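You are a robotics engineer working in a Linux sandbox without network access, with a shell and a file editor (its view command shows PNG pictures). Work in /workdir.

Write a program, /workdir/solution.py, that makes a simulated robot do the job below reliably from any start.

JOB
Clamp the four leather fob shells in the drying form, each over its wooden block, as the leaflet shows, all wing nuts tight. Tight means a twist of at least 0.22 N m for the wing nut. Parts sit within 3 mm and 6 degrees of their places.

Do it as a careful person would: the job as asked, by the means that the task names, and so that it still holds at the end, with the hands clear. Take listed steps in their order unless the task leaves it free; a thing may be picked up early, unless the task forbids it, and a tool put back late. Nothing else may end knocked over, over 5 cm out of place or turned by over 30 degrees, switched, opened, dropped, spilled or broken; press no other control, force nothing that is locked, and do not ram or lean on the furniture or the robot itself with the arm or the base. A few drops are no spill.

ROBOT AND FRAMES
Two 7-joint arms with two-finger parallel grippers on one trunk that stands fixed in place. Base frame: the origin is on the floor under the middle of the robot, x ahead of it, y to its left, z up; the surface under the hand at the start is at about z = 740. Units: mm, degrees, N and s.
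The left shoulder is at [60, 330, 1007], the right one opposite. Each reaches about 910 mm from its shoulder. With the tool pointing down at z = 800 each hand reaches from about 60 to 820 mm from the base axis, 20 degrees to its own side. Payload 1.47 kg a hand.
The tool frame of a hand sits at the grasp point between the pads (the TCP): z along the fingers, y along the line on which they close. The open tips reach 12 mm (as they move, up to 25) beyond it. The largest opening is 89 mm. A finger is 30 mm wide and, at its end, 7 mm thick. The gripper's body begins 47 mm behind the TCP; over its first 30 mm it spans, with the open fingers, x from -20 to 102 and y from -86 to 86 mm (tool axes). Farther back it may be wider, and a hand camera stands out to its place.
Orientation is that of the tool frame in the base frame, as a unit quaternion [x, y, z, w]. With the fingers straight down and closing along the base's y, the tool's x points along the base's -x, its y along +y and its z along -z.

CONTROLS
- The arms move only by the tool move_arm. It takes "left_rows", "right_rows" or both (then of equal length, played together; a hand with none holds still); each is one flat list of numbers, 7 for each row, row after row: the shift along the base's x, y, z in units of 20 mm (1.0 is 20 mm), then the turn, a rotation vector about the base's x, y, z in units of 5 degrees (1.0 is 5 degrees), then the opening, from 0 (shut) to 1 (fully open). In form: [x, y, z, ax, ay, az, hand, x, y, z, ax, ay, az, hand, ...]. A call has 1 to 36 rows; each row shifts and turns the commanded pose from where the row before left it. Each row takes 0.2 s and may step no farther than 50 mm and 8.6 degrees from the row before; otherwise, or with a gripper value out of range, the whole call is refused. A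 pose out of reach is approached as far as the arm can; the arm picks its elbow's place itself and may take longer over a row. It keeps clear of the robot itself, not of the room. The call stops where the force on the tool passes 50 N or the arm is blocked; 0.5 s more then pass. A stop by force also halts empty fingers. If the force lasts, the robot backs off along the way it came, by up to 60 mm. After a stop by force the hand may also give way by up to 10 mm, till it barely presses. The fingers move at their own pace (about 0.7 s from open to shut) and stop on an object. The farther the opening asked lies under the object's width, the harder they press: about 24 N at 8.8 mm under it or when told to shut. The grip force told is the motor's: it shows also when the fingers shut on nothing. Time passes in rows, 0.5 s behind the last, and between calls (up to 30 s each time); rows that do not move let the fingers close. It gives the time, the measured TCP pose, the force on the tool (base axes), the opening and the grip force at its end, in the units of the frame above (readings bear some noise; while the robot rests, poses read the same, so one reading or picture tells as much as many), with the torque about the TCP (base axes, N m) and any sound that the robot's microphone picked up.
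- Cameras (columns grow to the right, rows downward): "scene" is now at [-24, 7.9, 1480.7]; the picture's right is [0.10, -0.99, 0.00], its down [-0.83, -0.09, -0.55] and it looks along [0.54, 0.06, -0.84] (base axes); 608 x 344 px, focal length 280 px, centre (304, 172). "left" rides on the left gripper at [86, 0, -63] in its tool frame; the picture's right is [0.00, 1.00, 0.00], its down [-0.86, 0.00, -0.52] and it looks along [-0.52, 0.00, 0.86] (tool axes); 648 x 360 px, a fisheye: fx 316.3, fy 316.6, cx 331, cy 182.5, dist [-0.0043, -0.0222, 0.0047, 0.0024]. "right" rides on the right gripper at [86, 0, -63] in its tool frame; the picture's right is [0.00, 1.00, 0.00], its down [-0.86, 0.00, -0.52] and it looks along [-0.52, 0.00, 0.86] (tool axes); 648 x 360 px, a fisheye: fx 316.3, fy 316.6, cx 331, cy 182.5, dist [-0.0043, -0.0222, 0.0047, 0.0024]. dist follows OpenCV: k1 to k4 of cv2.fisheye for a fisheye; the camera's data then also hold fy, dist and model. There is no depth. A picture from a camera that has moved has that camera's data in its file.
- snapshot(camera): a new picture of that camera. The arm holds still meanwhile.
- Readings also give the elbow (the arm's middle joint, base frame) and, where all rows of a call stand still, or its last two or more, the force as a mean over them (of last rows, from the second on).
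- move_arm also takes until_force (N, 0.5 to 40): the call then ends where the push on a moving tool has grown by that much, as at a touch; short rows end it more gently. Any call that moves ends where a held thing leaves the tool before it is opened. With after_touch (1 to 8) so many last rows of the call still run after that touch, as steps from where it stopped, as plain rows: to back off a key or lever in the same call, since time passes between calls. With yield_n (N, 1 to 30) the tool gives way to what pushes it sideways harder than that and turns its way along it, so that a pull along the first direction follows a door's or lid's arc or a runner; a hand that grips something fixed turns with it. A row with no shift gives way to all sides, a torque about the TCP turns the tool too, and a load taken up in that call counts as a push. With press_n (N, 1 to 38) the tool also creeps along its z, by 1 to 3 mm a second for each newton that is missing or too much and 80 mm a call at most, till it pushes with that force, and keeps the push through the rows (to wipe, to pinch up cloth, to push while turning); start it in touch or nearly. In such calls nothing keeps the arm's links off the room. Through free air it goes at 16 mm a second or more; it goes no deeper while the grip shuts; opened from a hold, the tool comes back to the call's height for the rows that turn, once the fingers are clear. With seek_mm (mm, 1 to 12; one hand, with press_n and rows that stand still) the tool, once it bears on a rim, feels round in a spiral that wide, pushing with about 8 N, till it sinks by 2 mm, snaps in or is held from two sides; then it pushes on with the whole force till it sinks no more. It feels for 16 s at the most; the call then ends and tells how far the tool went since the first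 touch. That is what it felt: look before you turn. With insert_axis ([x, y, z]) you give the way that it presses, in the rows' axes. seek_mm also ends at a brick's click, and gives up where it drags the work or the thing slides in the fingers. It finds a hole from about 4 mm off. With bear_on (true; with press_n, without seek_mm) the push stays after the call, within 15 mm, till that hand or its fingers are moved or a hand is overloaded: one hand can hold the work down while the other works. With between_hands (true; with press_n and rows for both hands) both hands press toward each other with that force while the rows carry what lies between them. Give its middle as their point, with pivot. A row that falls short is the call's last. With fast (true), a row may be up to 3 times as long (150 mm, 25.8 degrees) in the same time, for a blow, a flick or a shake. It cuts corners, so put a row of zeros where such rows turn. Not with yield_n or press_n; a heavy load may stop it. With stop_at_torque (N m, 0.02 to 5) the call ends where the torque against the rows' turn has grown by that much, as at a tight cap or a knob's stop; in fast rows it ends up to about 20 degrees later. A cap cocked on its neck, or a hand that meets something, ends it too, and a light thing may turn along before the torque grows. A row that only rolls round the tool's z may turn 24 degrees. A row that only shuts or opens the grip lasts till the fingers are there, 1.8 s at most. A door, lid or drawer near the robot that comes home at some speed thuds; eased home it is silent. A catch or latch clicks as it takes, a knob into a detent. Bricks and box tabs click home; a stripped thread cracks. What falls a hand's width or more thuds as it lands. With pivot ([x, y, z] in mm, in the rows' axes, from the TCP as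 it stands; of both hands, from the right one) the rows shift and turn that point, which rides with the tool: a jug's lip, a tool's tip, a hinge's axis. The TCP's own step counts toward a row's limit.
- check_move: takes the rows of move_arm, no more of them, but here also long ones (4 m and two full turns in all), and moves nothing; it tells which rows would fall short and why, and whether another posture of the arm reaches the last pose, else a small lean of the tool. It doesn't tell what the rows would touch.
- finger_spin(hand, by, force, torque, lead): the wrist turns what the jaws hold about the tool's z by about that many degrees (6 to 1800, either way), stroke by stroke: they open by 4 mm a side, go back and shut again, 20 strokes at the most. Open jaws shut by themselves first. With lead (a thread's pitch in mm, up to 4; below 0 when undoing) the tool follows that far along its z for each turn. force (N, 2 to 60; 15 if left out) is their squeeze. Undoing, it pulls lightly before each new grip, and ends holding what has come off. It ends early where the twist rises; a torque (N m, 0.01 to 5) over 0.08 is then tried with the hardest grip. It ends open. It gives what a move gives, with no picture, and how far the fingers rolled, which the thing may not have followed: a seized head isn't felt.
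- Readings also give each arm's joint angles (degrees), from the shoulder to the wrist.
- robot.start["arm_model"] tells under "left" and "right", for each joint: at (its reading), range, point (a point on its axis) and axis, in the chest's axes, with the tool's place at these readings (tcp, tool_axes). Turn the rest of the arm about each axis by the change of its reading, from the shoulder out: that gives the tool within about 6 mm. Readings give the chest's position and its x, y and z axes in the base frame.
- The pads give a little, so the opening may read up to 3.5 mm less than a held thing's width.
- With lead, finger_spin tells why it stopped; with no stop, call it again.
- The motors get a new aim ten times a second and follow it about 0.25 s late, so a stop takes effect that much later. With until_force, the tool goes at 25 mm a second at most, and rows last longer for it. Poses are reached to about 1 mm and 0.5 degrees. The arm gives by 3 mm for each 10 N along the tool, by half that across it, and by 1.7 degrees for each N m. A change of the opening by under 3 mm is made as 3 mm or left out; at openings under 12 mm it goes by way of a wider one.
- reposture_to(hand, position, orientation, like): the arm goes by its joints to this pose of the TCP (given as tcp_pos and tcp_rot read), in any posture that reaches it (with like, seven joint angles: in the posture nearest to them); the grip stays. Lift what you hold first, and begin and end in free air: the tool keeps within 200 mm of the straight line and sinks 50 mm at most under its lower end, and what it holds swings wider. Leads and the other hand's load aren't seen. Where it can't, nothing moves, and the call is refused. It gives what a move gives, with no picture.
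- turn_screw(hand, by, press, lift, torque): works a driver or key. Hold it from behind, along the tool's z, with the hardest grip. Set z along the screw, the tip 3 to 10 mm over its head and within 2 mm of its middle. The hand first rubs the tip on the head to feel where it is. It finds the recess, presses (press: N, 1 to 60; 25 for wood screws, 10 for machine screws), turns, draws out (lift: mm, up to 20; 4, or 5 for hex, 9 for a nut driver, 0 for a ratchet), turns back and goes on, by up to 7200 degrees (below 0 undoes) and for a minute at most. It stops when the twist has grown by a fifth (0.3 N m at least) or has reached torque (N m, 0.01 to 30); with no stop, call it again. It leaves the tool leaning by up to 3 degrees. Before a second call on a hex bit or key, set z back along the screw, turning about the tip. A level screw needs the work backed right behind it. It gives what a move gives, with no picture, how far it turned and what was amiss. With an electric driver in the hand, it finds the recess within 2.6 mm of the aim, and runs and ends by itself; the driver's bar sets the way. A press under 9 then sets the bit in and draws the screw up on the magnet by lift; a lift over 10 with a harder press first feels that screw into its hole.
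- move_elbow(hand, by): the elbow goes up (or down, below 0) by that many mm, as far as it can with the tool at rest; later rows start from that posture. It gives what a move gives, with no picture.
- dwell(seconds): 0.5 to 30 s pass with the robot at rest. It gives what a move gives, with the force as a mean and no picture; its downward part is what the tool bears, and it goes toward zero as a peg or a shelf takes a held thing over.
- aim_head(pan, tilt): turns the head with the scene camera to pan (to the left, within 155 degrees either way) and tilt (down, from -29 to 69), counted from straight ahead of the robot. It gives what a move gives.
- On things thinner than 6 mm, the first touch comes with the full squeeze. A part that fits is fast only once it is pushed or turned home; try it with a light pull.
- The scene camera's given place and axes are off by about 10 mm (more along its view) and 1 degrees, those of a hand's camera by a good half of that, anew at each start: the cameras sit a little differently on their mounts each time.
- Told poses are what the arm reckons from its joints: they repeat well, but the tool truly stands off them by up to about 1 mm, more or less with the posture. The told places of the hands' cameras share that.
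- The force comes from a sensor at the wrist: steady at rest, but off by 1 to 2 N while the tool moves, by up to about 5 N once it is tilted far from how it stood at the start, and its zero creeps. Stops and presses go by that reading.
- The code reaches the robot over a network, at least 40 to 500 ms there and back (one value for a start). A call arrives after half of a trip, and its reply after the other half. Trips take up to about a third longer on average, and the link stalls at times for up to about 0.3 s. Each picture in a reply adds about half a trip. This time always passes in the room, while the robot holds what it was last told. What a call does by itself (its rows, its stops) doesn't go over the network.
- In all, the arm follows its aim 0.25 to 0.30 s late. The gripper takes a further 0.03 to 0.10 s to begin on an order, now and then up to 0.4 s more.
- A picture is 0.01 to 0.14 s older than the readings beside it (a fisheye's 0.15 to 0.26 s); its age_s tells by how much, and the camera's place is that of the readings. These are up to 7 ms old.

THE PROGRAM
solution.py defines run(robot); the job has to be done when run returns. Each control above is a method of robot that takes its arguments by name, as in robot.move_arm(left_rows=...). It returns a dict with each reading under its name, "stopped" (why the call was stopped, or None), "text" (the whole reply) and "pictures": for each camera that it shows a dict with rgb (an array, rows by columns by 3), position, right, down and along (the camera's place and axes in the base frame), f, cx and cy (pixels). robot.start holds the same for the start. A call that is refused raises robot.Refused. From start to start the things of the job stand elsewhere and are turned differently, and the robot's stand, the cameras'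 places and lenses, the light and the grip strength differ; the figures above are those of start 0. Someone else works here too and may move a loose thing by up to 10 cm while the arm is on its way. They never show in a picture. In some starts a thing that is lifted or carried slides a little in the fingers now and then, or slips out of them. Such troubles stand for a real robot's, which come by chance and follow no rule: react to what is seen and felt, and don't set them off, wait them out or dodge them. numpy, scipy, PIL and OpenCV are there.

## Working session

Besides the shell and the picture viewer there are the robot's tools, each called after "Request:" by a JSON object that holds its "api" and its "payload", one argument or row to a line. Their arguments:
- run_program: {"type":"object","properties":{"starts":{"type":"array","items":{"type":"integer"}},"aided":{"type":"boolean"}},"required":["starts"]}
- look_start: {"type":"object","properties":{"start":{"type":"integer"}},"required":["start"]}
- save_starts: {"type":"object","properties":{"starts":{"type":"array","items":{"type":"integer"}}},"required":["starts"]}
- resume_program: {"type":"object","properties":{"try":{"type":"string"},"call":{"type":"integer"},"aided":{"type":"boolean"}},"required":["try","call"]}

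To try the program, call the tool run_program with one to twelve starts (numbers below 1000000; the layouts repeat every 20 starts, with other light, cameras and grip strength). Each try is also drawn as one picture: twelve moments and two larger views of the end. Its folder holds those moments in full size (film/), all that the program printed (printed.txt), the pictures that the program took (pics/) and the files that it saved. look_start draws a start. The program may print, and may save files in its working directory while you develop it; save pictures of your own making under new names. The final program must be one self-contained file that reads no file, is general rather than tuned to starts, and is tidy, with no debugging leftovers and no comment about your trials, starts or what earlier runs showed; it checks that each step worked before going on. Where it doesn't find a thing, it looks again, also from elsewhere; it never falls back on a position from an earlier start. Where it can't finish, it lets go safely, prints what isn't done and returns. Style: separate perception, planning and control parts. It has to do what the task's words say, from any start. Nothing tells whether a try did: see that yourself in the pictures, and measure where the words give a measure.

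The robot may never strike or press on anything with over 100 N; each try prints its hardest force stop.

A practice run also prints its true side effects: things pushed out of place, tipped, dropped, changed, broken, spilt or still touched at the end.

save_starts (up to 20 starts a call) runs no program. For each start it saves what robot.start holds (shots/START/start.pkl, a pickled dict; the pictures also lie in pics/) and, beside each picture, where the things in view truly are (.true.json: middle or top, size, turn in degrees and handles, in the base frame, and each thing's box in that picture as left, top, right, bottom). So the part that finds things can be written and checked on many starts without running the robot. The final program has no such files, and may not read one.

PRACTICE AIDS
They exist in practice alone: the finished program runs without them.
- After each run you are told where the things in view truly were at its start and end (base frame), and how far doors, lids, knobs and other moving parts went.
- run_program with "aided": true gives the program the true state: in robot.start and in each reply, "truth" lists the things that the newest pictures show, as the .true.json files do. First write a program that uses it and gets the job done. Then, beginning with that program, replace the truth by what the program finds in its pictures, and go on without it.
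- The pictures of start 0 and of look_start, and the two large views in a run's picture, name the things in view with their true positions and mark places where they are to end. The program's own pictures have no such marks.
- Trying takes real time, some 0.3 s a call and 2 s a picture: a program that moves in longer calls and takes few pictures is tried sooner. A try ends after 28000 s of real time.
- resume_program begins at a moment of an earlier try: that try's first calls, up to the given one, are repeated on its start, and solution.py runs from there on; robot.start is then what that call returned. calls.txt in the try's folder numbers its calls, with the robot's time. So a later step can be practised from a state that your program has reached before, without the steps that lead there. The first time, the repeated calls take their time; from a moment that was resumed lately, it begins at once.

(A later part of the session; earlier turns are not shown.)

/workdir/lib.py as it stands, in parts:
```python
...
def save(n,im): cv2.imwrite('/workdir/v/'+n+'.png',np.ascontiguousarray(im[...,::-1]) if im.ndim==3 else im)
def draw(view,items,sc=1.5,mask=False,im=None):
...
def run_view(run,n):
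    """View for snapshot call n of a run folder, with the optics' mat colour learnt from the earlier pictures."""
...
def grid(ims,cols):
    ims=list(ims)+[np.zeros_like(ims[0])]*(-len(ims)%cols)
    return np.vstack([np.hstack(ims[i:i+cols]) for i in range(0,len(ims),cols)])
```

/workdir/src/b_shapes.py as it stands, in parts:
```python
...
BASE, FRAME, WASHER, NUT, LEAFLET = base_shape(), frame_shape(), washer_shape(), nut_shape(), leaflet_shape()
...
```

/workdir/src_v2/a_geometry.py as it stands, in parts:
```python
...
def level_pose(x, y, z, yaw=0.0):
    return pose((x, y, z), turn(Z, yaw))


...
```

```bash
cd /workdir && cat src/e_control.py && sed -n 1,290p src/f_job.py
```

```text
# ======================================================================================
# Control: the moves of one arm
# ======================================================================================

STILL = np.zeros(6)
FASTEST_ROLL = 22.5  # Degrees a row.


class Setback(Exception):
    """A step did not go as planned, but may be tried again."""


class Shortfall(Setback):
    """An arm could not follow its way in the posture that it had."""


class Impasse(Exception):
    """The job cannot go on."""


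class Arm:
    """One arm with its hand and camera."""

    def __init__(self, robot, side):
        self.robot, self.side, self.optics = robot, side, Optics()
        self.hold, self.opening = None, FULL_GAP
        self.offset = STILL  # From the told pose to the one that the camera's data give.
        self._read(robot.start)

    def _read(self, reply):
        names = ("tcp_pos", "tcp_rot", "finger_gap", "ft_torque", "elbow", "joint angles")
        place, rotation, self.gap, self.torque, self.elbow, self.joints = (reply[f"{self.side}_{n}"] for n in names)
        self.told = pose(place, Rotation.from_quat(rotation).as_matrix())

    @property
    def pose(self):
        return nudged(self.told, self.offset)

    def _call(self, control, **arguments):
        """Tells why the call was stopped, or None."""
        try:
            reply = getattr(self.robot, control)(**arguments)
        except self.robot.Refused as refusal:
            raise Setback(f"the {self.side} arm refused a move: {refusal}") from refusal
        self._read(reply)
        if self.hold and self.gap < 2:
            name, self.hold = self.hold.shape.name, None
            raise Setback(f"the {name} slipped out of the fingers")
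        return reply["stopped"]

    def _play(self, steps, **options):
        opening = min(self.opening / FULL_GAP, 1)
        rows = [float(number) for step in steps for number in (*step[:3] / 20, *step[3:] / 5, opening)]
        return self._call("move_arm", **{self.side + "_rows": rows}, **options)

    @property
    def carried(self):
        """Points of the fingers and of what they hold, in the tool frame."""
        if self.hold:
            return np.vstack([finger_points(self.gap), self.hold.points])
        return np.vstack([finger_points(self.gap), finger_points(self.opening)])

    def reposture(self, goal):
        """Go to a pose that faces away from the shoulder, with the elbow up and the wrist unwound."""
        shoulder_turn = -SIDES[self.side] * bearing(self.side, goal[:3, 3])
        self._call("reposture_to", hand=self.side, position=goal[:3, 3].tolist(),
                   orientation=Rotation.from_matrix(goal[:3, :3]).as_quat().tolist(),
                   like=[shoulder_turn, -14, 0, 129, 0, 65, 0])

    def raise_elbow(self):
        """Bring the elbow back over the arm if it has wandered aside, where it costs reach and might meet a wall."""
        wrist = posture(self.side, self.pose)[1] - SHOULDER[self.side]
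        if abs((self.elbow - SHOULDER[self.side]) @ unit(np.cross(Z, wrist))) > 55:
            self._call("move_elbow", hand=self.side, by=150)

    def follow(self, poses, within=3.0):
        """Go through the poses in free air, and come to rest within so many mm and degrees of the last."""
        for _ in range(3):
            steps = []
            for start, goal in zip([self.pose] + poses, poses):
                count = max(rows_between(start, goal), 1)
                steps += [difference(goal, start) / count] * count
            for leg in np.array_split(steps + [STILL], len(steps) // 14 + 1):
                stopped = self._play(leg)
                if len(leg) > 5:
                    self.raise_elbow()
                if stopped:
                    raise (Shortfall if "blocked" in stopped else Setback)(f"the {self.side} arm was {stopped}")
            poses = poses[-1:]
            miss = np.linalg.norm(difference(poses[0], self.pose).reshape(2, 3), axis=1).max()
            if miss < within or miss > 25:
                break
        if miss > within + 2:
            raise Shortfall(f"the {self.side} arm fell short")

    def rise(self, height):
        start = self.pose
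        self.follow([shifted(start, Z * up) for up in np.linspace(0, height, int(height / 15) + 2)[1:]], within=10)

    def feel(self, goal, force):
        """Go slowly to the goal. Tells whether a touch ended the move first."""
        step = difference(goal, self.pose)
        count = min(int(max(norm(step[:3]), norm(step[3:])) / 3 + 1), 36)
        return self._play([step / count] * count, until_force=force) is not None

    def bear_down(self, force, **options):
        self._play([STILL] * 2, press_n=force, insert_axis=[0, 0, -1], **options)

    def grip(self, width):
        """Close the fingers on something of this width, or fail."""
        self.open(0)
        if abs(self.gap - width) > 4.5:
            raise Setback(f"the fingers closed to {self.gap:.0f} mm, not {width:.0f} mm")

    def open(self, gap):
        self.hold, self.opening = None, gap
        self._play([STILL])

    def roll(self, degrees, pace=FASTEST_ROLL, sink=0.0, **options):
        """Turn about the upright tool's axis. Tells whether the move was stopped."""
        count = int(np.clip(np.ceil(abs(degrees) / pace), 1, 36))
        axis = -self.pose[:3, 2]
        return self._play([np.r_[-sink * Z, degrees * axis] / count] * count, **options) is not None

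    def strain(self, degrees):
        """Turn a little against what is held, and rest. Gives the torque about the upright axis."""
        self._play([np.r_[0, 0, 0, -degrees * self.pose[:3, 2]], STILL, STILL])
        return self.torque[2]

    def look(self):
        view = View(self.robot.snapshot(camera=self.side)["pictures"][self.side], self.optics, self.gap)
        self.offset = difference(view.tool, self.told)
        return view


# ======================================================================================
# The job
# ======================================================================================

FRAME_PLACE, NUT_PLACES = STEPS["frame"][0], STEPS["wing nuts"]
SNUG, TIGHT = 0.12, 0.33  # N m. Each nut is taken well past the 0.22 asked for, as its neighbours relieve it.
STIFFNESS = 0.011  # N m that a seated wing nut gains in a degree, at most.
SLACK = 0.8  # Left under each wing nut until all four are on, since one alone would lever the frame up.
THREADED = STUD_HEIGHT - LEAD_IN - 2.5  # A wing nut lower than this cannot come off its stud.
ATTEMPTS = 16


class Workplace:
    """Moves the arms about the table, and keeps what is known of it up to date."""

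    def __init__(self, robot):
        self.robot, self.world, self.head = robot, World(), Optics()
        self.arms = {side: Arm(robot, side) for side in SIDES}
        self.arm = None  # The arm that is out over the table. The other one is parked.
        self.doubts = []  # Points at which a close look found no part.

    def use(self, side):
        if self.arm and self.arm.side != side:
            self.park()
        self.arm = self.arms[side]
        return self.arm

    def move(self, goal, within):
        arm = self.arm
        arm.follow(route(arm.side, arm.pose, goal, arm.carried, Relief(self.world)), within)

    def park(self):
        """Take the arm out of the way, and untwist its shoulder if need be."""
        goal = parking(self.arm.side, Relief(self.world))
        retry(lambda: self.move(goal, 15), 3)
        if abs(self.arm.joints[2]) > 45:
            self.arm.reposture(goal)

    def travel(self, goal, within=3.0):
        try:
            self.move(goal, within)
        except Shortfall:
            self.park()
            self.move(goal, within)

    def effort(self, side, tool):
        """The cost of getting a hand to this pose."""
        if side == self.arm.side:
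            return abs(twist_of(side, tool) - twist_of(side, self.arm.pose)) / 90
        return np.inf if self.arm.hold else 4.0

    def look_at(self, target, distance, lean, facing=None, sides=tuple(SIDES)):
        """A view of the target from the hand that gets there most easily."""
        relief, options = Relief(self.world), []
        for side in sides:
            wanted = facing_of(self.arms[side].pose) if facing is None else facing
            cost, tool = viewpoint(side, relief, target, distance, wanted, lean) or (np.inf, None)
            options.append((cost + self.effort(side, tool) if tool is not None else cost, side, tool))
        if not cheapest(options):
            raise Setback("no hand can look there")
        _, side, tool = cheapest(options)
        arm = self.use(side)
        arm.opening = arm.opening if arm.hold else FULL_GAP
        self.travel(tool, within=15)
        return arm.look()

    def set_up(self):
        world = self.world
        corners = table_corners(View(self.robot.start["pictures"]["scene"], self.head), world.grid, world.table)
        if corners is not None:
            world.fence_in(corners)
        for arm in self.arms.values():
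            arm.reposture(parking(arm.side, Relief(world)))
        self.overlook()
        for side in ("right", "left"):
            self.use(side)
            retry(self.calibrate, 3)
            retry(self.locate_form, 3)
            for aside in (150, 300, 450):
                self.survey(carry(world.base, (-SIDES[side] * aside, -60, 0)), SMALL_PARTS, any_side=False)

    def overlook(self):
        """Find the table, the frame, the base and the leaflet with the head's camera."""
        world = self.world
        for pan, tilt_down in ((0, 52), (15, 45), (-15, 45), (0, 62), (0, 38)):
            self.robot.aim_head(pan=pan, tilt=tilt_down)
            view = View(self.robot.snapshot(camera="scene")["pictures"]["scene"], self.head)
            middle = (500, 0, world.table)
            frame = find_large(FRAME, view, middle, 450)
            base = frame and find_large(BASE, view, middle, 450, [(FRAME, frame.pose)])
            leaflet = base and find_large(LEAFLET, view, base.pose[:3, 3] + (250, 0, -BASE_THICKNESS), 350,
                                          [(FRAME, frame.pose), (BASE, base.pose)], (-40, 41), (25, 25, 3, 0.1, 1, 6))
            if leaflet:
                world.loose = [frame]
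                world.leaflet = level_pose(*leaflet.pose[:2, 3], world.table, azimuth(leaflet.pose[:3, 0]))
                world.base = BASE.twin_nearest(base.pose, level_pose(0, 0, 0, -90))
                world.walls[:] = 0
                world.fence_in(table_corners(view, world.grid, world.table))
                world.map_ground(view)
                return
        raise Impasse("the drying form, its frame and the leaflet were not all found")

    def calibrate(self):
        """Learn how the hand's camera sits from four views of the frame, and the frame's height from a touch."""
        arm, world = self.arm, self.world
        arm.optics.correction = np.eye(4)
        frame = next(part for part in world.loose if part.shape is FRAME)
        views, seen = [], []
        for twist, lean, along in ((-100, 10, 0), (-30, -5, 70), (40, 25, -70), (110, 5, 0)):
            target = carry(frame.pose, (along, 0, FRAME_THICKNESS))
            views.append(self.look_at(target, 215, lean, bearing(arm.side, target) + twist, [arm.side]))
            found = find_large(FRAME, views[-1], (*frame.pose[:2, 3], world.table), 130, spread=(20, 20, 5, 1, 1, 6))
            if found is None:
                raise Setback("the frame was not seen")
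            seen.append(found.pose)
            frame.pose = level_pose(*found.pose[:2, 3], world.table, azimuth(found.pose[:3, 0]))
        frame.pose = calibrate(views, seen, frame.pose, 3.0).pose
        world.table = self.touch(frame.pose) - FRAME_THICKNESS
        result = calibrate(views, [frame.pose] * 4, shifted(frame.pose, Z * (world.table - frame.pose[2, 3])), 0.02)
        if result.quality < 0.6:
            raise Setback("the views of the frame do not agree")
        frame.pose = result.pose

    def touch(self, frame):
        """The height of the frame's top, felt with shut fingers at its nearer end."""
        arm = self.arm
        spot = min(carry(frame, [(x, 0, FRAME_THICKNESS) for x in (-101, 101)]),
                   key=lambda point: abs(norm((point - SHOULDER[arm.side])[:2]) - 450))
        tool = hand_pose(spot + Z * fingertip(0), bearing(arm.side, spot) + 60)
        arm.opening = 0
        self.travel(shifted(tool, 14 * Z))
        if not arm.feel(shifted(tool, -8 * Z), 4):
            raise Setback("the frame was not felt")
        arm.bear_down(4)
        height = arm.pose[2, 3] - fingertip(0)
        arm.rise(20)
        return height

    def held_covers(self):
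        hold = self.arm.hold
        return [(hold.shape, self.arm.pose @ hold.grip)] if hold else []

    def track_form(self, view, span=0):
        """Bring the form's pose up to date from a view. Tells whether it was seen."""
        world = self.world
        framed = FRAME_PLACE in world.fitted
        shape, local = (FRAME, world.fitted[FRAME_PLACE]) if framed else (BASE, np.eye(4))
        covers = self.held_covers() + [(s, T) for s, T in world.fitted_things() if not framed or s in (WASHER, NUT)]
        guess = shifted(world.base, Z * (world.table + BASE_THICKNESS - world.base[2, 3])) @ local
        seen = fit(shape, guess, [view], (3, 3, 0.3, 0.01, 0.01, 1.5), covers=covers)
        if seen.quality < 0.7 and span:
            foot = (*guess[:2, 3], shape.bottom(guess))
            found = find_large(shape, view, foot, span, self.held_covers(), spread=(20, 20, 0.3, 0.01, 0.01, 6))
            seen = found and fit(shape, shape.twin_nearest(found.pose, guess), [view], (3, 3, 0.3, 0.01, 0.01, 1.5),
                                 covers=self.held_covers())
        if seen and seen.quality >= 0.5:
            world.base = seen.pose @ inverse(local)
            return True
        return False

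    def locate_form(self):
        """Look down on the whole form and at the leaflet behind it."""
        world = self.world
        for distance in (260, 340):
            view = self.look_at(world.base[:3, 3], distance, 15, sides=[self.arm.side])
            if self.track_form(view, span=140):
                world.leaflet = refit_leaflet(world.leaflet, view, self.held_covers() + [(BASE, world.base)])
                if not self.arm.hold:
                    world.map_ground(view)
                return view
        raise Setback("the form was not seen")

    def survey(self, target, shapes, any_side=True, distance=320):
        """Look for loose parts round the target, on the table and on the form."""
        world = self.world
        try:
            view = self.look_at((*target[:2], world.table), distance, 18, facing=np.copysign(90, target[1] - world.base[1, 3]))
        except Setback:
            return
        large = [(shape, T) for shape, T in world.things() if shape in (BASE, FRAME, LEAFLET)]
        world.note(spot(shapes, view, (*target[:2], world.table + BOARD_HEIGHT / 2), 0.75 * distance, large, any_side))
        if any_side and norm(target[:2] - world.base[:2, 3]) < 200:
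            middle = (*world.base[:2, 3], world.level_under(world.base[:3, 3]))
            world.note(spot(shapes, view, middle, 140, [(FITTINGS, world.base), (LEAFLET, world.leaflet)], on_table=False))
        world.map_ground(view)

    def find(self, shape, wanted, near):
        """Look over the table, from `near` outward, until that many loose parts of the shape are known."""
        world = self.world
        targets = [carry(world.base, (x, y, 0)) for x in range(-500, 501, 200) for y in (-200, 0, 200)]
        for target in sorted(targets + [world.base[:3, 3]], key=lambda point: norm((point - near)[:2])):
            if sum(part.shape is shape and part.merit > 0.57 for part in world.loose) >= wanted:
                break
            self.survey(target, [shape])
        parts = [part for part in world.loose if part.shape is shape]
        if not parts:
            raise Impasse(f"no {shape.name} was found")
        return min(parts, key=lambda part: apart(part.pose, world.base) + 1000 * max(0.65 - part.merit, 0)
                   + 200 * self.doubts_about(part))

    def doubts_about(self, part):
        return sum(norm((point - part.centre)[:2]) < 20 for point in self.doubts)


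def retry(step, attempts):
    for left in reversed(range(attempts)):
        try:
            return step()
        except Setback:
            if not left:
                raise


class Job(Workplace):
    """The steps of the leaflet, each one checked."""

    def __init__(self, robot):
        super().__init__(robot)
        self.failed_grasps = []
        self.tight = set()

    def do(self):
        self.set_up()
        retry(self.draw_base_near, 3)
        for step in ("blocks", "shells", "frame", "washers"):
            self.complete(STEPS[step])
        for place in NUT_PLACES:
            self.install(place)
        self.tighten()

    def complete(self, places):
        """Fill the places, and look them over."""
        for _ in range(3):
            for place in places:
                self.install(place)
            view = retry(self.locate_form, 3)
            if all([self.confirm(place, view) for place in places]):
                return
        raise Impasse(f"a {places[0].shape.name} does not stay in its place")

    def draw_base_near(self):
        """Where a stud is out of reach, take the base by two pins and slide it toward the robot."""
        world, distance = self.world, plan_pull(self.world)
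        if distance < 10:
            return
        pins = [carry(SEATS[k][1], (x, 0, 0)) for k, x in ((0, -PIN_OFFSET["oval"]), (3, PIN_OFFSET["square"]))]
        span = norm(pins[0] - pins[1]) + 2 * PIN_RADIUS
        self.locate_form()
        tool = world.base @ hand_pose(np.mean(pins, axis=0) + Z * (3 + fingertip(span)), 90)
        arm = self.use(min(SIDES, key=lambda side: Relief(world).cost(side, tool) + self.effort(side, tool)))
        arm.opening = span + 9
        try:
            self.travel(shifted(tool, 14 * Z))
            arm.feel(tool, 5)
            arm.grip(span)
            arm.feel(shifted(arm.pose, -X * distance), 35)
        finally:
            world.base = shifted(world.base, (arm.pose - tool)[:3, 3] * (1, 1, 0))
            self.let_go()
        self.locate_form()

    def install(self, place):
        """Get a part into the place, trying anew after each setback."""
        world, near = self.world, self.world.base[:3, 3]
        for _ in range(ATTEMPTS):
            try:
                if place not in world.fitted:
                    wanted = sum(p.shape is place.shape and p not in world.fitted for step in STEPS.values() for p in step)
                    self.fetch(self.find(place.shape, wanted, near), place)
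                if place in world.fitted:
                    if place.shape is NUT and world.fitted[place][2, 3] > WASHER_TOP + 3 * SLACK:
                        self.screw(place, WASHER_TOP + SLACK)
                    return
            except Setback as setback:
                print(f"Trying again, as {setback}.")
                near = self.arm.pose[:3, 3]
                self.recover(place)
        raise Impasse(f"a {place.shape.name} could not be fitted")

    def fetch(self, part, place):
        """Take the part and fit it, or set it down so that it can be taken better."""
        part = self.examine(part, place)
        if part is None or part.shape is not place.shape:
            return
        home = self.home_of(part, place)
        if home is not None:
            self.world.forget(part)
            self.world.fitted[place] = home
```

```bash
cd /workdir && sed -n 290,610p src/f_job.py; cat x/hook.py
```

```text
            self.world.fitted[place] = home
            return
        grasp = self.choose_grasp(part, place)
        self.take(part, grasp)
        if grasp.detours:
            self.put_down(place)
        else:
            self.insert(place)

    def choose_grasp(self, part, place):
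        def bias(side, tool):
            return self.effort(side, tool) + 25 * sum(rows_between(tool, T) <= 1 for T in self.failed_grasps)

        grasp = plan_grasp(part, place, Relief(self.world, without=part), bias)
        if grasp is None:
            self.world.forget(part)
            raise Setback(f"a {part.shape.name} is out of reach")
        return grasp

    def examine(self, part, place):
        """See the part from two close viewpoints. Gives what is truly there, or None."""
        world, grasp = self.world, self.choose_grasp(part, place)
        arm, relief = self.use(grasp.side), Relief(world)
        facing = facing_of(grasp.tool) + 70 * self.doubts_about(part)
        hover = viewpoint(arm.side, relief, part.centre, 140 + 0.8 * part.shape.radius, facing)
        world.forget(part)
        if hover is None:
            return None
        world.loose.append(part)
        arm.opening, views = FULL_GAP, []
        for tool in (side_step(arm.side, relief, hover[1]), hover[1]):
            self.travel(tool, within=15)
            views.append(arm.look())
        seen = identify(part, views)
        world.loose = [other for other in world.loose if not overlap(other, seen or part) and other is not part]
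        if seen is None:
            self.doubts.append(part.centre)
            self.survey(part.centre, [part.shape], distance=260)
            return None
        world.note([seen])
        for view in views:
            world.map_ground(view)
        return seen if seen in world.loose else None

    def take(self, part, grasp):
        arm, tool, hold = self.use(grasp.side), grasp.tool, grasp.hold
        height = fingertip(hold.width) - carry(hold.grip, part.shape.points)[:, 2].min()
        self.failed_grasps.append(tool)
        arm.opening = grasp.opening
        self.travel(tool @ pose((0, 0, -height - 6)))
        if arm.feel(tool, 5):
            if norm(difference(tool, arm.pose)[:3]) > 8:
                raise Setback("something is under the fingers")
            arm.rise(0.5 + max(fingertip(hold.width) - fingertip(arm.gap), 0))
        shortfall = carry(inverse(arm.pose), tool[:3, 3]) * (1, 0, 1)
        arm.grip(hold.width)
        self.failed_grasps.pop()
        self.world.forget(part)
        arm.hold = Hold(part.shape, shifted(hold.grip, shortfall), arm.gap)
        arm.rise(25)

    def check_hold(self):
        """See how the part now sits between the fingers."""
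        arm = self.arm
        view = arm.look()
        seen = fit_held(arm.hold.shape, arm.hold.grip, view)
        if seen.quality < 0.4:
            raise Setback(f"the {seen.shape.name} does not sit well in the fingers")
        arm.hold.grip = seen.pose
        return view

    def put_down(self, place):
        """Set the held part on free mat."""
        arm, world = self.arm, self.world
        shape = arm.hold.shape
        goal = plan_put_down(arm.side, arm.pose, arm.hold, place, Relief(world))
        if goal is None:
            raise Impasse(f"there is no room to put the {shape.name} down")
        self.travel(shifted(goal, 14 * Z))
        arm.feel(shifted(goal, -3 * Z), 3)
        landing = settled(shape, arm.pose @ arm.hold.grip, world.table)
        self.let_go()
        world.note([Sighting(shape, landing, 1.0, 1.0, 1.0)])

    def let_go(self):
        arm = self.arm
        arm.open(min(max(arm.gap + 11, arm.opening), FULL_GAP))
        arm.rise(45)

    def insert(self, place):
        arm, world = self.arm, self.world
        for tries_left in (2, 1, 0):
            local, home = self.line_up(place)
            grip = arm.hold.grip
            if self.lower(place, home):
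                break
            arm.rise(place.entry + 10)
            if not tries_left or angle_between(grip[:3, 2], arm.hold.grip[:3, 2]) > 12:
                raise Setback(f"the {place.shape.name} does not go into its place")
        self.let_go()
        world.fitted[place] = local
        view = arm.look()
        self.track_form(view)
        self.confirm(place, view)

    def line_up(self, place):
        """Bring the held part just over its place. Gives that place in the base's frame and in the robot's."""
        arm, world = self.arm, self.world
        for _ in range(5):
            placing = plan_placing(arm.side, arm.hold, place, Relief(world), self.effort)
            if placing is None:
                raise Setback(f"the {place.shape.name} cannot be fitted as it is held")
            local = placing[1]
            offset = stand_off(place, arm.hold.tool_for(world.base @ local))
            self.travel(arm.hold.tool_for(shifted(world.base @ local, offset)))
            view = self.check_hold()
            if not self.track_form(view):
                self.locate_form()
                continue
            home = world.base @ local
            if place.on_stud:
                home = shifted(home, find_stud(home, world.base[2, 3], view, self.held_covers()))
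            miss = difference(shifted(home, offset), arm.pose @ arm.hold.grip)
            if norm(miss[:3]) < 6 and norm(miss[3:]) < 6:
                self.travel(arm.hold.tool_for(shifted(home, Z * (place.entry + 5))), within=0.7)
                return local, home
        raise Setback(f"the {place.shape.name} could not be lined up")

    def lower(self, place, home):
        """Let the held part down along its guide, feeling for the way in. Tells whether it went in."""
        arm, grip = self.arm, self.arm.hold.grip

        def height():
            return max((arm.pose @ held)[2, 3] for held in (grip, arm.hold.grip)) - home[2, 3]

        for _ in range(3):
            arm.feel(shifted(arm.pose, -Z * (height() + 2)), 2.5)
            touched_at = height()
            if touched_at > 1.5:
                arm.bear_down(4 if place.shape is WASHER else 6)
            if height() > place.entry - 2:
                arm.bear_down(6, seek_mm=3)
            if height() < 3 or height() > touched_at - 2:
                break
        self.check_hold()
        falls_home_from = place.entry - WASHER_THICKNESS if place.shape is WASHER else min(place.entry / 2, 6) + 0.3
        return height() < falls_home_from and apart(arm.pose @ arm.hold.grip, home) < 8

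    def home_of(self, seen, place):
        """The pose in the base's frame that the part has if it sits in the place, or None."""
        local = inverse(self.world.base) @ seen.pose
        lowest = WASHER_TOP if place.shape is NUT else place.pose[2, 3]
        home = place.shape.twin_nearest(place.pose, local)
        turned = 0 if place.on_stud else angle_between(local[:3, 0], home[:3, 0])
        fits = apart(local, home) < 2.5 and lowest - 2.5 < local[2, 3] < home[2, 3] + 2.5 and max(turned, tilt(local)) < 5.5
        return None if not fits else local if place.shape is NUT else home

    def confirm(self, place, view):
        """Check a fitted part in a view. One that is amiss counts as loose again."""
        world = self.world
        seen = fit(place.shape, world.base @ world.fitted.pop(place), [view], (1.5, 1.5, 1, 1.5, 1.5, 5))
        home = self.home_of(seen, place) if seen.merit > 0.45 else None
        if home is None:
            seen.quality = seen.detail = 1.0
            world.note([seen])
        else:
            world.fitted[place] = home
        return home is not None

    def recover(self, place):
        """Empty the hand, and see where the form and the part have got to."""
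        arm, world = self.arm, self.world
        for _ in range(2):
            with contextlib.suppress(Setback):
                if arm.hold:
                    arm.rise(25)
                    self.put_down(place)
                    return
        where = arm.pose
        with contextlib.suppress(Setback):
            self.let_go()
            if apart(where, world.base) < 200:
                self.locate_form()
        if place not in world.fitted:
            self.survey(where[:3, 3], [place.shape], distance=260)

    def tighten(self):
        """Tighten the wing nuts crosswise, round after round, until none of them gives any more."""
        for place in NUT_PLACES:
            self.persist(self.screw, place)
        for _ in range(6):
            if max([self.persist(self.wring, place) for place in NUT_PLACES]) < 16:
                return
        raise Impasse("the wing nuts keep giving")

    def persist(self, step, place):
        for _ in range(4):
            try:
                return step(place)
            except Setback as setback:
                print(f"Trying again, as {setback}.")
                self.recover(place)
        raise Impasse("a wing nut could not be tightened")

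    @contextlib.contextmanager
    def fingers_round_nut(self, place, grip):
        """Lower the open fingers round a wing nut, and lift them afterwards. Gives the facing at which turns end."""
        plan = plan_strokes(place, Relief(self.world), self.effort)
        if plan is None:
            raise Impasse("a stud is out of reach")
        _, side, last = plan
        arm, tool = self.use(side), self.nut_grasp(place, grip, last)
        arm.opening = WING_SPAN + 14
        self.travel(shifted(tool, 14 * Z))
        try:
            if arm.feel(tool, 5):
                raise Setback("something is under the fingers")
            yield last
        finally:
            self.let_go()

    def nut_grasp(self, place, grip, last):
        """The hand on the wings, with up to half a turn to go till it faces `last`."""
        nut = self.world.base @ self.world.fitted[place]
        facing = last + 15 + (azimuth(nut[:3, 0]) + grip.facing - last - 15) % 180
        return turning_pose(np.r_[nut[:2, 3], self.world.base[2, 3]], facing, grip)

    def grip_nut(self, place, grip, last):
        """Close the fingers on the wings. Gives the angle that the hand has left to turn."""
        arm, tool = self.arm, self.nut_grasp(place, grip, last)
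        arm.roll(twist_of(arm.side, tool) - twist_of(arm.side, arm.pose))
        arm.follow([tool])
        arm.grip(grip.width)
        return (facing_of(arm.pose) - last - 10) % 360 + 10

    def screw(self, place, down_to=None):
        """Turn a wing nut by its wings' tips, half a turn at a time, until it is snug or down to that height."""
        world, snug = self.world, False
        with self.fingers_round_nut(place, BY_TIPS) as last:
            for stroke in range(18):
                if stroke % 3 == 0 or snug:
                    self.sight_nut(place)
                height = world.fitted[place][2, 3]
                to_go = (height - down_to) / THREAD_PITCH * 360 if down_to else 360
                if to_go < 40 or (snug and height < WASHER_TOP + 2.5):
                    return
                angle = min(self.grip_nut(place, BY_TIPS, last), to_go)
                start = facing_of(self.arm.pose)
                snug = self.arm.roll(-angle, FASTEST_ROLL if down_to else 9, THREAD_PITCH * angle / 360,
                                     stop_at_torque=SNUG)
                turned = (start - facing_of(self.arm.pose) + 10) % 360 - 10
                world.fitted[place] = world.fitted[place] @ level_pose(0, 0, -THREAD_PITCH * turned / 360, -turned)
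                self.arm.open(WING_SPAN + 14)
            raise Setback("a wing nut does not run down its thread")

    def wring(self, place):
        """Turn a wing nut by its wings' flats, in small steps, until it withstands the full twist. Gives the angle."""
        world, turned, step = self.world, 0.0, 5.0
        self.tight.discard(place)
        with self.fingers_round_nut(place, BY_FLATS) as last:
            arm = self.arm
            if not self.track_form(arm.look()):
                raise Setback("the form is not where it was")
            idle_torque = arm.torque[2]
            while turned < 500:
                left = self.grip_nut(place, BY_FLATS, last)
                while left > 0:
                    twist = arm.strain(-step) - idle_torque
                    left, turned = left - step, turned + step
                    yaw = facing_of(arm.pose) - azimuth(world.base[:3, 0])
                    world.fitted[place] = level_pose(*world.fitted[place][:3, 3], yaw)
                    if twist >= TIGHT:
                        self.tight.add(place)
                        return turned
                    step = float(np.clip((TIGHT - twist) / STIFFNESS, 3, 20))
                arm.open(WING_SPAN + 14)
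            raise Setback("a wing nut does not get tight")

    def sight_nut(self, place):
        """See how far the nut between the open fingers has come."""
        world, view = self.world, self.arm.look()
        if not self.track_form(view):
            raise Setback("the form is not where it was")
        guess = world.base @ world.fitted[place]
        seen = fit_on_stud(guess, view)
        local = inverse(world.base) @ seen.pose
        if seen.quality > 0.5 and apart(local, place.pose) < 4:
            world.fitted[place] = level_pose(*local[:3, 3], azimuth(local[:3, 0]))
        elif world.fitted[place][2, 3] > THREADED:
            del world.fitted[place]
            world.note([Sighting(NUT, guess, 1.0, 1.0, 1.0)])
            raise Setback("a wing nut is not seen on its stud")

    def withdraw(self):
        """Take the hands clear, and say what is not done."""
        try:
            if self.arm and self.arm.hold:
                self.put_down(next(p for step in STEPS.values() for p in step if p.shape is self.arm.hold.shape))
            if self.arm:
                self.park()
        except (Setback, Impasse) as trouble:
            print(f"The hands may not be clear, as {trouble}.")
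        for name, places in STEPS.items():
            missing = sum(place not in self.world.fitted for place in places)
            if missing:
                print(f"Not done: {missing} of {len(places)} {name} not fitted.")
        if len(self.tight) < len(STUDS):
            print(f"Not done: {len(STUDS) - len(self.tight)} of {len(STUDS)} wing nuts not tightened.")


def run(robot):
    job = Job(robot)
    try:
        job.do()
        print("The shells are clamped and all wing nuts are tight.")
    except (Setback, Impasse) as trouble:
        print(f"Stopping, as {trouble}.")
    finally:
        job.withdraw()


# ---- development logger ----
import time as _time, traceback as _tb, pickle as _pk, builtins as _bi
np.set_printoptions(precision=1, suppress=True, linewidth=250)
_S = dict(t=0.0, n=0, truth=None, t0=_time.time(), job=None)
_L = open("log.txt", "w", buffering=1)
def log(*a): _bi.print(f"[{_S['n']} {_S['t']:.0f}]", *a, file=_L)
def print(*a):
    log("PRINT", *a); _bi.print(f"[{_S['n']}]", *a)
def _p(T): return f"{T[:3,3]} yaw {azimuth(T[:3,0]):.1f} tilt {tilt(T):.1f}"
def _s(s): return "None" if s is None else f"{s.shape.name} c{s.centre} yaw {azimuth(s.pose[:3,0]):.1f} tilt {tilt(s.pose):.1f} q{s.quality:.2f} d{s.detail:.2f} v{s.visible:.2f}"
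def _true(c):
    if not _S["truth"]: return ""
    t = min(_S["truth"], key=lambda t: norm(np.array(t["centre"]) - c)); return f" TRUE {t['name']} {t['centre']} yaw {t['yaw']} tilt {t['tilt']}"
def _sw(side, T, elbow):
    w = T[:3, 3] - HAND_LENGTH * T[:3, 2] - SHOULDER[side]
    return SIDES[side] * (np.array(elbow) - SHOULDER[side]) @ unit(np.cross(Z, w))
class _Robot:
    def __init__(s, r): s._r = r; s.start = r.start; s.Refused = r.Refused
    def __getattr__(s, name):
        f = getattr(s._r, name)
        def call(**a):
            if _time.time() - _S["t0"] > _S.get("limit", 9000): raise TimeoutError("development time limit")
            r = f(**a); _S["n"] += 1; _S["t"] = r.get("time_s", _S["t"])
            if name == "snapshot": _S["truth"] = r.get("truth"); log("   . snapshot", a["camera"]); return r
            side = "left" if "left_rows" in a or a.get("hand") == "left" else "right"; k = side + "_"
            T = pose(r[k + "tcp_pos"], Rotation.from_quat(r[k + "tcp_rot"]).as_matrix())
            o = {x: y for x, y in a.items() if not x.endswith("rows") and x not in ("insert_axis", "position", "orientation", "like")}
            log("   .", name[:9], side[0], len(a.get(k + "rows", [])) // 7, o or "", T[:3, 3], f"tw {twist_of(side,T):.1f} ln {180-tilt(T):.1f} gap {r[k+'finger_gap']} F", r[k + "ft_force"], "T", r[k + "ft_torque"], "q", np.round(r[k + "joint angles"]).astype(int), "el", np.round(r[k + "elbow"]).astype(int), "sw %.0f" % _sw(side, T, r[k + "elbow"]), (r["stopped"] or "")[:110], *[f"{x}={y}" for x, y in r.items() if "sound" in x or "went" in x or "micro" in x])
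            return r
        return call
def _wrap(owner, name, before=None, after=None):
    f = getattr(owner, name) if not isinstance(owner, dict) else owner[name]
    def g(*a, **k):
        if before: before(*a, **k)
        try: r = f(*a, **k)
        except Setback as e:
            if not getattr(e, "seen", 0): e.seen = 1; log("SETBACK in", name, e)
            raise
        if after: after(r, *a, **k)
        return r
    if isinstance(owner, dict): owner[name] = g
    else: setattr(owner, name, g)
_G = globals(); _last = {}
_wrap(_G, "fit_thoroughly", after=lambda r, *a, **k: _last.__setitem__("fit", r))
_wrap(_G, "fit", after=lambda r, *a, **k: _last.__setitem__("fit", r))
_wrap(_G, "identify", after=lambda r, p, v: log("identify", _s(p), "->", _s(r), _true((r or p).centre)))
_wrap(_G, "fit_held", after=lambda r, s, g, v: log("held", difference(r.pose, g), f"q{r.quality:.2f} d{r.detail:.2f} v{r.visible:.2f}", s.centre(v.tool @ r.pose), _true(s.centre(v.tool @ r.pose))))
_wrap(_G, "find_stud", after=lambda r, *a: log("stud", r, f"q{_last['fit'].quality:.2f} v{_last['fit'].visible:.2f}"))
_wrap(_G, "calibrate", after=lambda r, v, *a: log("calibrate", _s(r), difference(v[0].optics.correction, np.eye(4)).round(2).tolist(), _true(r.centre)))
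_wrap(_G, "spot", after=lambda r, *a, **k: log("spot", "; ".join(f"{s.shape.name} {s.centre.round()} t{tilt(s.pose):.0f} m{s.merit:.2f}" for s in r)))
_wrap(_G, "plan_pull", after=lambda r, *a: log("pull", r))
_wrap(Workplace, "track_form", before=lambda j, *a, **k: _last.__setitem__("b", j.world.base), after=lambda r, j, *a, **k: log("form", r, difference(j.world.base, _last["b"])[[0, 1, 2, 5]], _p(j.world.base), f"q{_last['fit'].quality:.2f} v{_last['fit'].visible:.2f}"))
_wrap(Workplace, "touch", after=lambda r, *a: log("touch", r))
_wrap(Job, "choose_grasp", after=lambda g, *a: log("grasp", g.side, g.tool[:3, 3], f"tw {twist_of(g.side,g.tool):.0f} ln {180-tilt(g.tool):.0f} w {g.hold.width:.1f}/{g.opening:.0f} cost {g.cost:.1f} det {g.detours}"))
_wrap(Job, "home_of", after=lambda r, j, s, p: apart(inverse(j.world.base) @ s.pose, p.pose) < 15 and log("home", r is not None, s.shape.name, difference(inverse(j.world.base) @ s.pose, p.shape.twin_nearest(p.pose, inverse(j.world.base) @ s.pose)), f"m{s.merit:.2f}", _true(s.centre)))
_wrap(Job, "lower", after=lambda r, j, p, h: log("lower", r, difference(j.arm.pose @ j.arm.hold.grip, h)))
_wrap(Job, "sight_nut", after=lambda r, j, p: log("nut", _p(j.world.fitted[p]), f"q{_last['fit'].quality:.2f}", carry(inverse(j.arm.pose), (j.world.base @ j.world.fitted[p])[:3, 3]), _true(NUT.centre(j.world.base @ j.world.fitted[p]))))
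_wrap(Job, "wring", after=lambda r, j, p: log("wrung %.0f" % r, _p(j.world.fitted[p])))
_wrap(Arm, "strain", after=lambda r, a, d: log("strain %.1f -> %.2f gap %.1f" % (d, r, a.gap)))
_wrap(_G, "fit_on_stud", after=lambda r, *a: _last.__setitem__("fit", r))
for _n in ("install", "screw", "tighten", "put_down", "recover", "wring", "complete", "take", "insert", "examine", "draw_base_near", "withdraw"):
    _wrap(Job, _n, before=lambda j, *a, _n=_n: log("==", _n, *[f"{x.shape.name} {x.pose[:2,3]}" if isinstance(x, Place) else x for x in a if isinstance(x, (Place, float))], f"real {_time.time()-_S['t0']:.0f}"))
_wrap(Workplace, "survey", before=lambda j, t, *a, **k: log("== survey", t))
_wrap(Arm, 'follow', after=lambda r, a, poses, within=3: (lambda d: (norm(d[:3]) > 1 or norm(d[3:]) > .7) and log('miss', d))(difference(poses[-1], a.pose)))
_look = Arm.look
def _look2(s):
    before = s.pose; v = _look(s); d = difference(v.tool, before)
    if norm(d[:3]) > .9 or norm(d[3:]) > .2: log("bias", d.round(2).tolist())
    _pk.dump(dict(gap=s.gap, correction=s.optics.correction, hold=s.hold and (s.hold.shape.name, s.hold.grip), base=_S["job"].world.base), open(f"look{_S['n']}.pk", "wb"))
    return v
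Arm.look = _look2
_init = Job.__init__
def _init2(s, r): _init(s, r); _S["job"] = s
Job.__init__ = _init2
_run = run
def run(robot):
    try: _run(_Robot(robot))
    except Exception:
        log(_tb.format_exc()); _bi.print(_tb.format_exc()[-900:])
    log("END real", _time.time() - _S["t0"])
```

```bash
cd /workdir && cat lib.py; grep -v '   \. ' runs/015_start125/log.txt | awk -F'[][ ]' '$2<260' | cut -c1-220 | sed -n 1,400p | grep -E "form|==|home|lower|SETBACK|pull|PRINT" | cut -c1-190
```

```text
import pickle,json,glob,os,sys,time
for f in sorted(glob.glob('/workdir/src/[a-f]_*.py')): exec(compile(open(f).read(),f,'exec'))
def loadp(f):
    d=pickle.load(open(f,'rb')); return list(d['pictures'].values())[0]
def save(n,im): cv2.imwrite('/workdir/v/'+n+'.png',np.ascontiguousarray(im[...,::-1]) if im.ndim==3 else im)
def draw(view,items,sc=1.5,mask=False,im=None):
    im=np.clip(view.rgb,0,255).astype(np.uint8) if im is None else im
    im=cv2.resize((255*(im/255.)**.8).astype(np.uint8),None,fx=sc,fy=sc,interpolation=cv2.INTER_CUBIC)
    if mask:
        m=cv2.resize(view.hidden(),None,fx=sc,fy=sc)>.5; im[cv2.Canny(m.astype(np.uint8)*255,50,100)>0]=(255,0,0)
    for sh,T in items:
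        P,n,K=contour(sh,T,view); uv=view.project(carry(T,P))
        for u in uv:
            x,y=np.round((u+.5)*sc-.5).astype(int)
            if 0<=x<im.shape[1] and 0<=y<im.shape[0]: im[y:y+1+(sc>2),x:x+1+(sc>2)]=(0,255,255)
    return im
np.set_printoptions(precision=2,suppress=True,linewidth=200)
def truth_of(s):
    T={}
    for f in glob.glob(f'/workdir/shots/{s}/pics/*.true.json'):
        d=json.load(open(f))
        for t in (d if isinstance(d,list) else d['things']): T[(t['name'],tuple(t['centre']))]=t
    return list(T.values())
def load_view(f,optics):
    d=pickle.load(open(f,'rb')); p=list(d['pictures'].values())[0]
    if 'correction' in d and np.abs(d['correction']-np.eye(4)).max()>0: optics.correction=d['correction']
    return View(p,optics,d.get('gap'))
def views_of(s,side,names):
    o=Optics(); return [load_view(f'/workdir/runs/009_start{s}/{side}_{n}.pkl',o) for n in names]
_optics={}
def run_view(run,n):
    """View for snapshot call n of a run folder, with the optics' mat colour learnt from the earlier pictures."""
    d=f'/workdir/runs/{run}'
    looks=sorted(int(os.path.basename(f)[4:-3]) for f in glob.glob(d+'/look*.pk'))
    pics=sorted(f for f in glob.glob(d+'/pics/*.png') if 'scene' not in f and '/000_' not in f)
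    def pic(f):
        p=json.load(open(f[:-4]+'.json')); p['rgb']=cv2.imread(f)[...,::-1].copy(); return p
    f=pics[looks.index(n)]; side=f.split('_')[-1][:-4]
    if (run,side) not in _optics:
        o=_optics[run,side]=Optics()
        for g in [g for g in pics if side in os.path.basename(g)][:14]: View(pic(g),o)
    o=copy.copy(_optics[run,side]); o.mat_samples=list(o.mat_samples)
    m=pickle.load(open(f'{d}/look{n}.pk','rb')); o.correction=m['correction']
    v=View(pic(f),o,m['gap']); v.meta=m; v.raw=pic(f)['rgb']; return v
def crop(view,items,centre,half=55,sc=4):
    u=view.project(np.array(centre,float)); im=draw(view,items,sc,im=getattr(view,'raw',None))
    im=cv2.copyMakeBorder(im,half*sc,half*sc,half*sc,half*sc,cv2.BORDER_CONSTANT)
    x,y=np.clip(np.round(u*sc).astype(int),0,np.array(view.size)*sc); return im[y:y+2*half*sc,x:x+2*half*sc]
def grid(ims,cols):
    ims=list(ims)+[np.zeros_like(ims[0])]*(-len(ims)%cols)
    return np.vstack([np.hstack(ims[i:i+cols]) for i in range(0,len(ims),cols)])
[20 47] form True [ 11.3 -19.1   1.5  -0.2] [677.9 -20.4 754.7] yaw -97.7 tilt 0.0 q0.93 v1.00
[20 47] == survey [ 598.3 -161.   754.7]
[24 59] == survey [ 578.1 -309.6  754.8]
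[26 64] == survey [ 558.  -458.2  754.8]
[45 110] form True [ 0.7  0.5  1.5 -0.1] [678.6 -19.9 756.2] yaw -97.8 tilt 0.0 q0.93 v0.96
[45 110] == survey [639.4 136.9 756.2]
[47 114] == survey [659.7 285.5 756.2]
[49 119] == survey [680.  434.1 756.2]
[51 124] == draw_base_near real 280
[51 124] pull 35
[53 132] form True [ 0.3  0.2 -1.  -0. ] [678.9 -19.7 755.2] yaw -97.8 tilt 0.0 q0.93 v0.97
[61 145] form True [3.5 0.  0.8 0.5] [653.  -16.9 756.1] yaw -97.3 tilt 0.0 q0.94 v0.96
[61 145] == complete real 308
[61 145] == install oval block [ 44. -34.] real 308
[61 145] == examine oval block [ 44. -34.] real 308
[65 148] identify oval block c[550.4 197.2 753.4] yaw 34.1 tilt 1.2 q0.94 d0.94 v1.00 -> oval block c[551.9 196.1 753.6] yaw 33.8 tilt 0.7 q0.77 d0.72 v1.00  TRUE oval form block [551.0, 196
[65 148] == take real 320
[69 157] == insert oval block [ 44. -34.] real 331
[72 163] held [-0.6 -0.3  0.5 -0.3 -1.  -0.6] q0.97 d0.95 v0.77 [613.1 -56.9 793.2]  TRUE oval form block [613.0, -58.0, 793.0] yaw -97.0 tilt 1
[72 163] form True [-0.4  0.5 -0.9  0.1] [652.6 -16.4 755.2] yaw -97.2 tilt 0.0 q0.79 v0.49
[76 167] held [ 0.4 -0.  -0.3  0.2 -0.3  0. ] q0.93 d0.96 v0.77 [613.2 -57.6 763.4]  TRUE oval form block [613.0, -58.0, 763.0] yaw -97.0 tilt 0
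[76 167] lower True [ 0.  -0.7  1.3  0.3 -0.2 -0.1]
[79 170] form True [ 0.8 -0.4  0.5 -0.1] [653.4 -16.9 755.7] yaw -97.2 tilt 0.0 q0.82 v0.50
[79 170] home True oval block [ 0.5 -0.4  0.7 -0.2  0.3  0. ] m0.95  TRUE oval form block [613.0, -58.0, 763.0] yaw -97.0 tilt 0
[79 170] == install square block [45. 34.] real 355
[79 170] == examine square block [45. 34.] real 355
[86 183] identify square block c[632.9 180.6 753.8] yaw 30.5 tilt 0.5 q0.87 d0.95 v1.00 -> square block c[633.1 181.3 753.2] yaw 31.3 tilt 0.7 q0.85 d0.94 v1.00  TRUE square form block [634.
[86 183] == take real 371
[90 190] == insert square block [45. 34.] real 381
[92 192] held [-0.2  0.3 -0.2 -0.4  0.5  0.3] q0.98 d0.94 v0.60 [681.3 -65.8 793.3]  TRUE square form block [682.0, -66.0, 793.0] yaw -98.0 tilt 1
[92 192] form True [-1.2 -0.6 -0.5  0. ] [652.2 -17.5 755.2] yaw -97.2 tilt 0.0 q0.90 v0.49
[98 199] held [ 0.1 -0.   0.  -0.1  0.5  0. ] q0.86 d0.92 v0.61 [680.5 -66.2 764.5]  TRUE square form block [681.0, -66.0, 764.0] yaw -97.0 tilt 1
[98 199] lower True [ 0.3  0.2  2.3  0.4 -0.6 -0.2]
[101 201] form True [-0.4  0.5  0.2  0.1] [651.8 -17.  755.3] yaw -97.2 tilt 0.0 q0.91 v0.48
[101 201] home True square block [ 0.  -0.   1.  -0.1  0.8 -0.2] m0.95  TRUE square form block [681.0, -66.0, 763.0] yaw -97.0 tilt 0
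[101 201] == install oval block [-44.  34.] real 405
[101 201] == examine oval block [-44.  34.] real 405
[107 211] identify oval block c[719.8 222.5 752. ] yaw 32.7 tilt 0.7 q0.99 d0.99 v0.57 -> oval block c[721.1 226.2 753.9] yaw 34.1 tilt 1.9 q0.74 d0.66 v1.00  TRUE oval form block [721.0, 22
[107 211] == take real 420
[111 221] == insert oval block [-44.  34.] real 433
[113 224] held [-0.5 -0.2  1.4  0.4 -2.5 -0.1] q0.96 d0.86 v0.78 [691.1  23.6 790.7]  TRUE oval form block [691.0, 23.0, 791.0] yaw 83.0 tilt 2
[113 224] form True [ 0.1  0.3 -0.3 -0. ] [651.9 -16.7 755. ] yaw -97.2 tilt 0.0 q0.80 v0.38
[117 229] held [ 0.6 -0.1 -0.3  0.7  0.   0.3] q0.93 d0.91 v0.78 [692.   24.1 763.9]  TRUE oval form block [692.0, 23.0, 763.0] yaw 83.0 tilt 0
[117 229] lower True [ 0.6  0.3  1.9  0.   0.7 -0.3]
[120 232] form True [ 0.2 -0.2  0.6 -0. ] [652.1 -16.9 755.6] yaw -97.2 tilt 0.0 q0.85 v0.34
[120 232] home True oval block [-0.3  0.3  0.9 -0.5 -0.1 -0.2] m0.96  TRUE oval form block [692.0, 23.0, 763.0] yaw 83.0 tilt 0
[120 232] == install square block [-45. -34.] real 454
[120 232] == examine square block [-45. -34.] real 454
[125 238] identify square block c[449.5 143.6 749.4] yaw 142.2 tilt 8.7 q0.96 d0.93 v1.00 -> square block c[451.7 143.  750. ] yaw 142.6 tilt 8.7 q0.75 d0.75 v1.00  TRUE square form block [4
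[125 238] == take real 467
[129 247] == insert square block [-45. -34.] real 478
[131 250] held [ 0.  -0.1 -1.5  0.1 -0.5  0.2] q0.96 d0.96 v0.66 [624.1  32.  793.1]  TRUE square form block [624.0, 31.0, 793.0] yaw 83.0 tilt 0
[131 250] form True [ 0.3  0.6 -0.8 -0.1] [652.4 -16.2 754.8] yaw -97.3 tilt 0.0 q0.93 v0.22
[135 255] held [ 0.2 -0.  -0.2  0.2  0.1  0.1] q0.95 d0.97 v0.66 [624.2  31.7 763.5]  TRUE square form block [624.0, 31.0, 763.0] yaw 83.0 tilt 0
[135 255] lower True [-0.2 -1.   1.7 -0.2  0.2  0.3]
[138 257] form True [ 0.2  0.1  0.2 -0. ] [652.6 -16.1 755. ] yaw -97.3 tilt 0.0 q0.95 v0.19
[138 257] home True square block [ 1.  -0.2  0.9 -0.   0.5  0.3] m0.97  TRUE square form block [624.0, 31.0, 763.0] yaw 83.0 tilt 0
[140 259] form True [-0.3 -0.5  0.4 -0. ] [652.3 -16.6 755.4] yaw -97.4 tilt 0.0 q0.95 v0.44
[140 259] home True oval block [ 0.2  0.1  0.6  0.6  0.5 -0.4] m0.93  TRUE oval form block [613.0, -58.0, 763.0] yaw -97.0 tilt 0
[140 259] home True square block [ 0.4 -0.1  0.2 -0.3  0.5 -0.2] m0.99  TRUE square form block [681.0, -66.0, 763.0] yaw -97.0 tilt 0
[140 259] home True oval block [ 0.2  0.4  0.4 -0.3  0.1 -0.3] m0.98  TRUE oval form block [692.0, 23.0, 763.0] yaw 83.0 tilt 0
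[140 259] home True square block [0.1 0.1 0.3 0.7 0.4 0.2] m0.93  TRUE square form block [624.0, 31.0, 763.0] yaw 83.0 tilt 0
[140 259] == complete real 505
[140 259] == install oval shell [ 44. -34.] real 505
[140 259] == examine oval shell [ 44. -34.] real 505
[144 264] == take real 516
[148 274] == insert oval shell [ 44. -34.] real 529
[152 282] form True [ 0.6 -1.6 -0.   0.1] [652.9 -18.2 755.3] yaw -97.2 tilt 0.0 q0.91 v0.16
[158 289] lower True [ 0.3  0.2  2.3 -0.2  0.2 -0.2]
[161 292] form True [-0.1  0.1  0.  -0.2] [652.9 -18.1 755.4] yaw -97.4 tilt 0.0 q0.90 v0.24
[161 292] home True oval shell [ 0.2  0.2  0.4  0.4  0.1 -1. ] m0.72  TRUE oval leather shell [614.0, -59.0, 765.0] yaw -98.0 tilt 0
[161 292] == install square shell [45. 34.] real 570
[161 292] == examine square shell [45. 34.] real 570
[166 300] == take real 582
[170 310] == insert square shell [45. 34.] real 594
[172 313] form True [ 0.3  2.1 -0.1  0.2] [653.2 -16.  755.2] yaw -97.3 tilt 0.0 q0.94 v0.20
[175 317] lower True [ 0.7  0.1  0.9 -0.5 -0.1 -0.2]
[178 320] form True [ 0.2  0.1  0.3 -0. ] [653.3 -15.9 755.5] yaw -97.3 tilt 0.0 q0.96 v0.23
[178 320] home True square shell [-0.7  0.6  0.1  0.   0.4 -0.2] m0.74  TRUE square leather shell [682.0, -65.0, 765.0] yaw -97.0 tilt 0
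[178 320] == install oval shell [-44.  34.] real 615
[178 320] == examine oval shell [-44.  34.] real 615
[183 328] == take real 627
[187 338] == insert oval shell [-44.  34.] real 639
[190 344] form True [-1.  -3.8 -0.3 -0.1] [652.3 -19.7 755.2] yaw -97.3 tilt 0.0 q0.90 v0.18
[197 351] lower True [ 0.7  0.9  2.6  1.6 -0.3  0.1]
[200 355] form True [ 0.4 -0.6  0.5  0.1] [652.7 -20.3 755.8] yaw -97.3 tilt 0.0 q0.90 v0.24
[200 355] home True oval shell [-2.   0.5  1.   0.3  1.4  0.9] m0.66  TRUE oval leather shell [692.0, 22.0, 765.0] yaw 84.0 tilt 0
[200 355] == install square shell [-45. -34.] real 686
[200 355] == examine square shell [-45. -34.] real 686
[204 359] == take real 695
[208 368] == insert square shell [-45. -34.] real 705
[210 371] form True [-0.6 -1.9 -0.3 -0. ] [652.  -22.2 755.5] yaw -97.3 tilt 0.0 q0.76 v0.22
[218 379] lower True [ 0.8  4.2  2.2 -0.2  0.2  0.3]
[221 383] form True [-0.3 -1.9 -0.  -0.1] [651.7 -24.1 755.5] yaw -97.4 tilt 0.0 q0.67 v0.27
[221 383] == examine square shell [-45. -34.] real 763
[225 386] home False square shell [-5.5  0.8  1.  -0.6  0.2  0.4] m0.75  TRUE square leather shell [625.0, 31.0, 765.0] yaw -97.0 tilt 0
[225 386] == take real 771
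[229 395] == insert square shell [-45. -34.] real 787
[231 396] form True [ 0.1 -1.7  0.3  0.1] [651.8 -25.8 755.8] yaw -97.3 tilt 0.0 q0.72 v0.23
[238 419] lower False [ 0.8 -4.  14.1  0.7 -0.2 -1.4]
[241 422] form True [-0.4 -1.3 -0.2  0. ] [651.5 -27.1 755.5] yaw -97.3 tilt 0.0 q0.74 v0.21
[248 444] lower False [ 2.6 -3.6 14.9  0.8 -2.3  1.2]
[251 447] form True [ 0.1 -1.7  0.   0. ] [651.6 -28.8 755.5] yaw -97.3 tilt 0.0 q0.79 v0.22
[257 469] lower False [ 3.9 -2.5 14.4  1.7 -1.8 -0.6]
[258 470] SETBACK in insert the square shell does not go into its place
[258 470] PRINT Trying again, as the square shell does not go into its place.
[258 470] == recover square shell [-45. -34.] real 1137
[259 471] == put_down square shell [-45. -34.] real 1139
```

```bash
cd /workdir && cat > t30.py <<'EOF'
from lib import *
ims=[]
for n in (152,172,190,210):
    v=run_view('015_start125',n)
    true=level_pose(652.8,-16.8,755.4,-97.3)
    ims.append(draw(v,[(BASE,true)],sc=1.3,mask=True,im=v.raw))
save('a',grid(ims,2))
EOF
python3 t30.py
```

```text
(no output)
```

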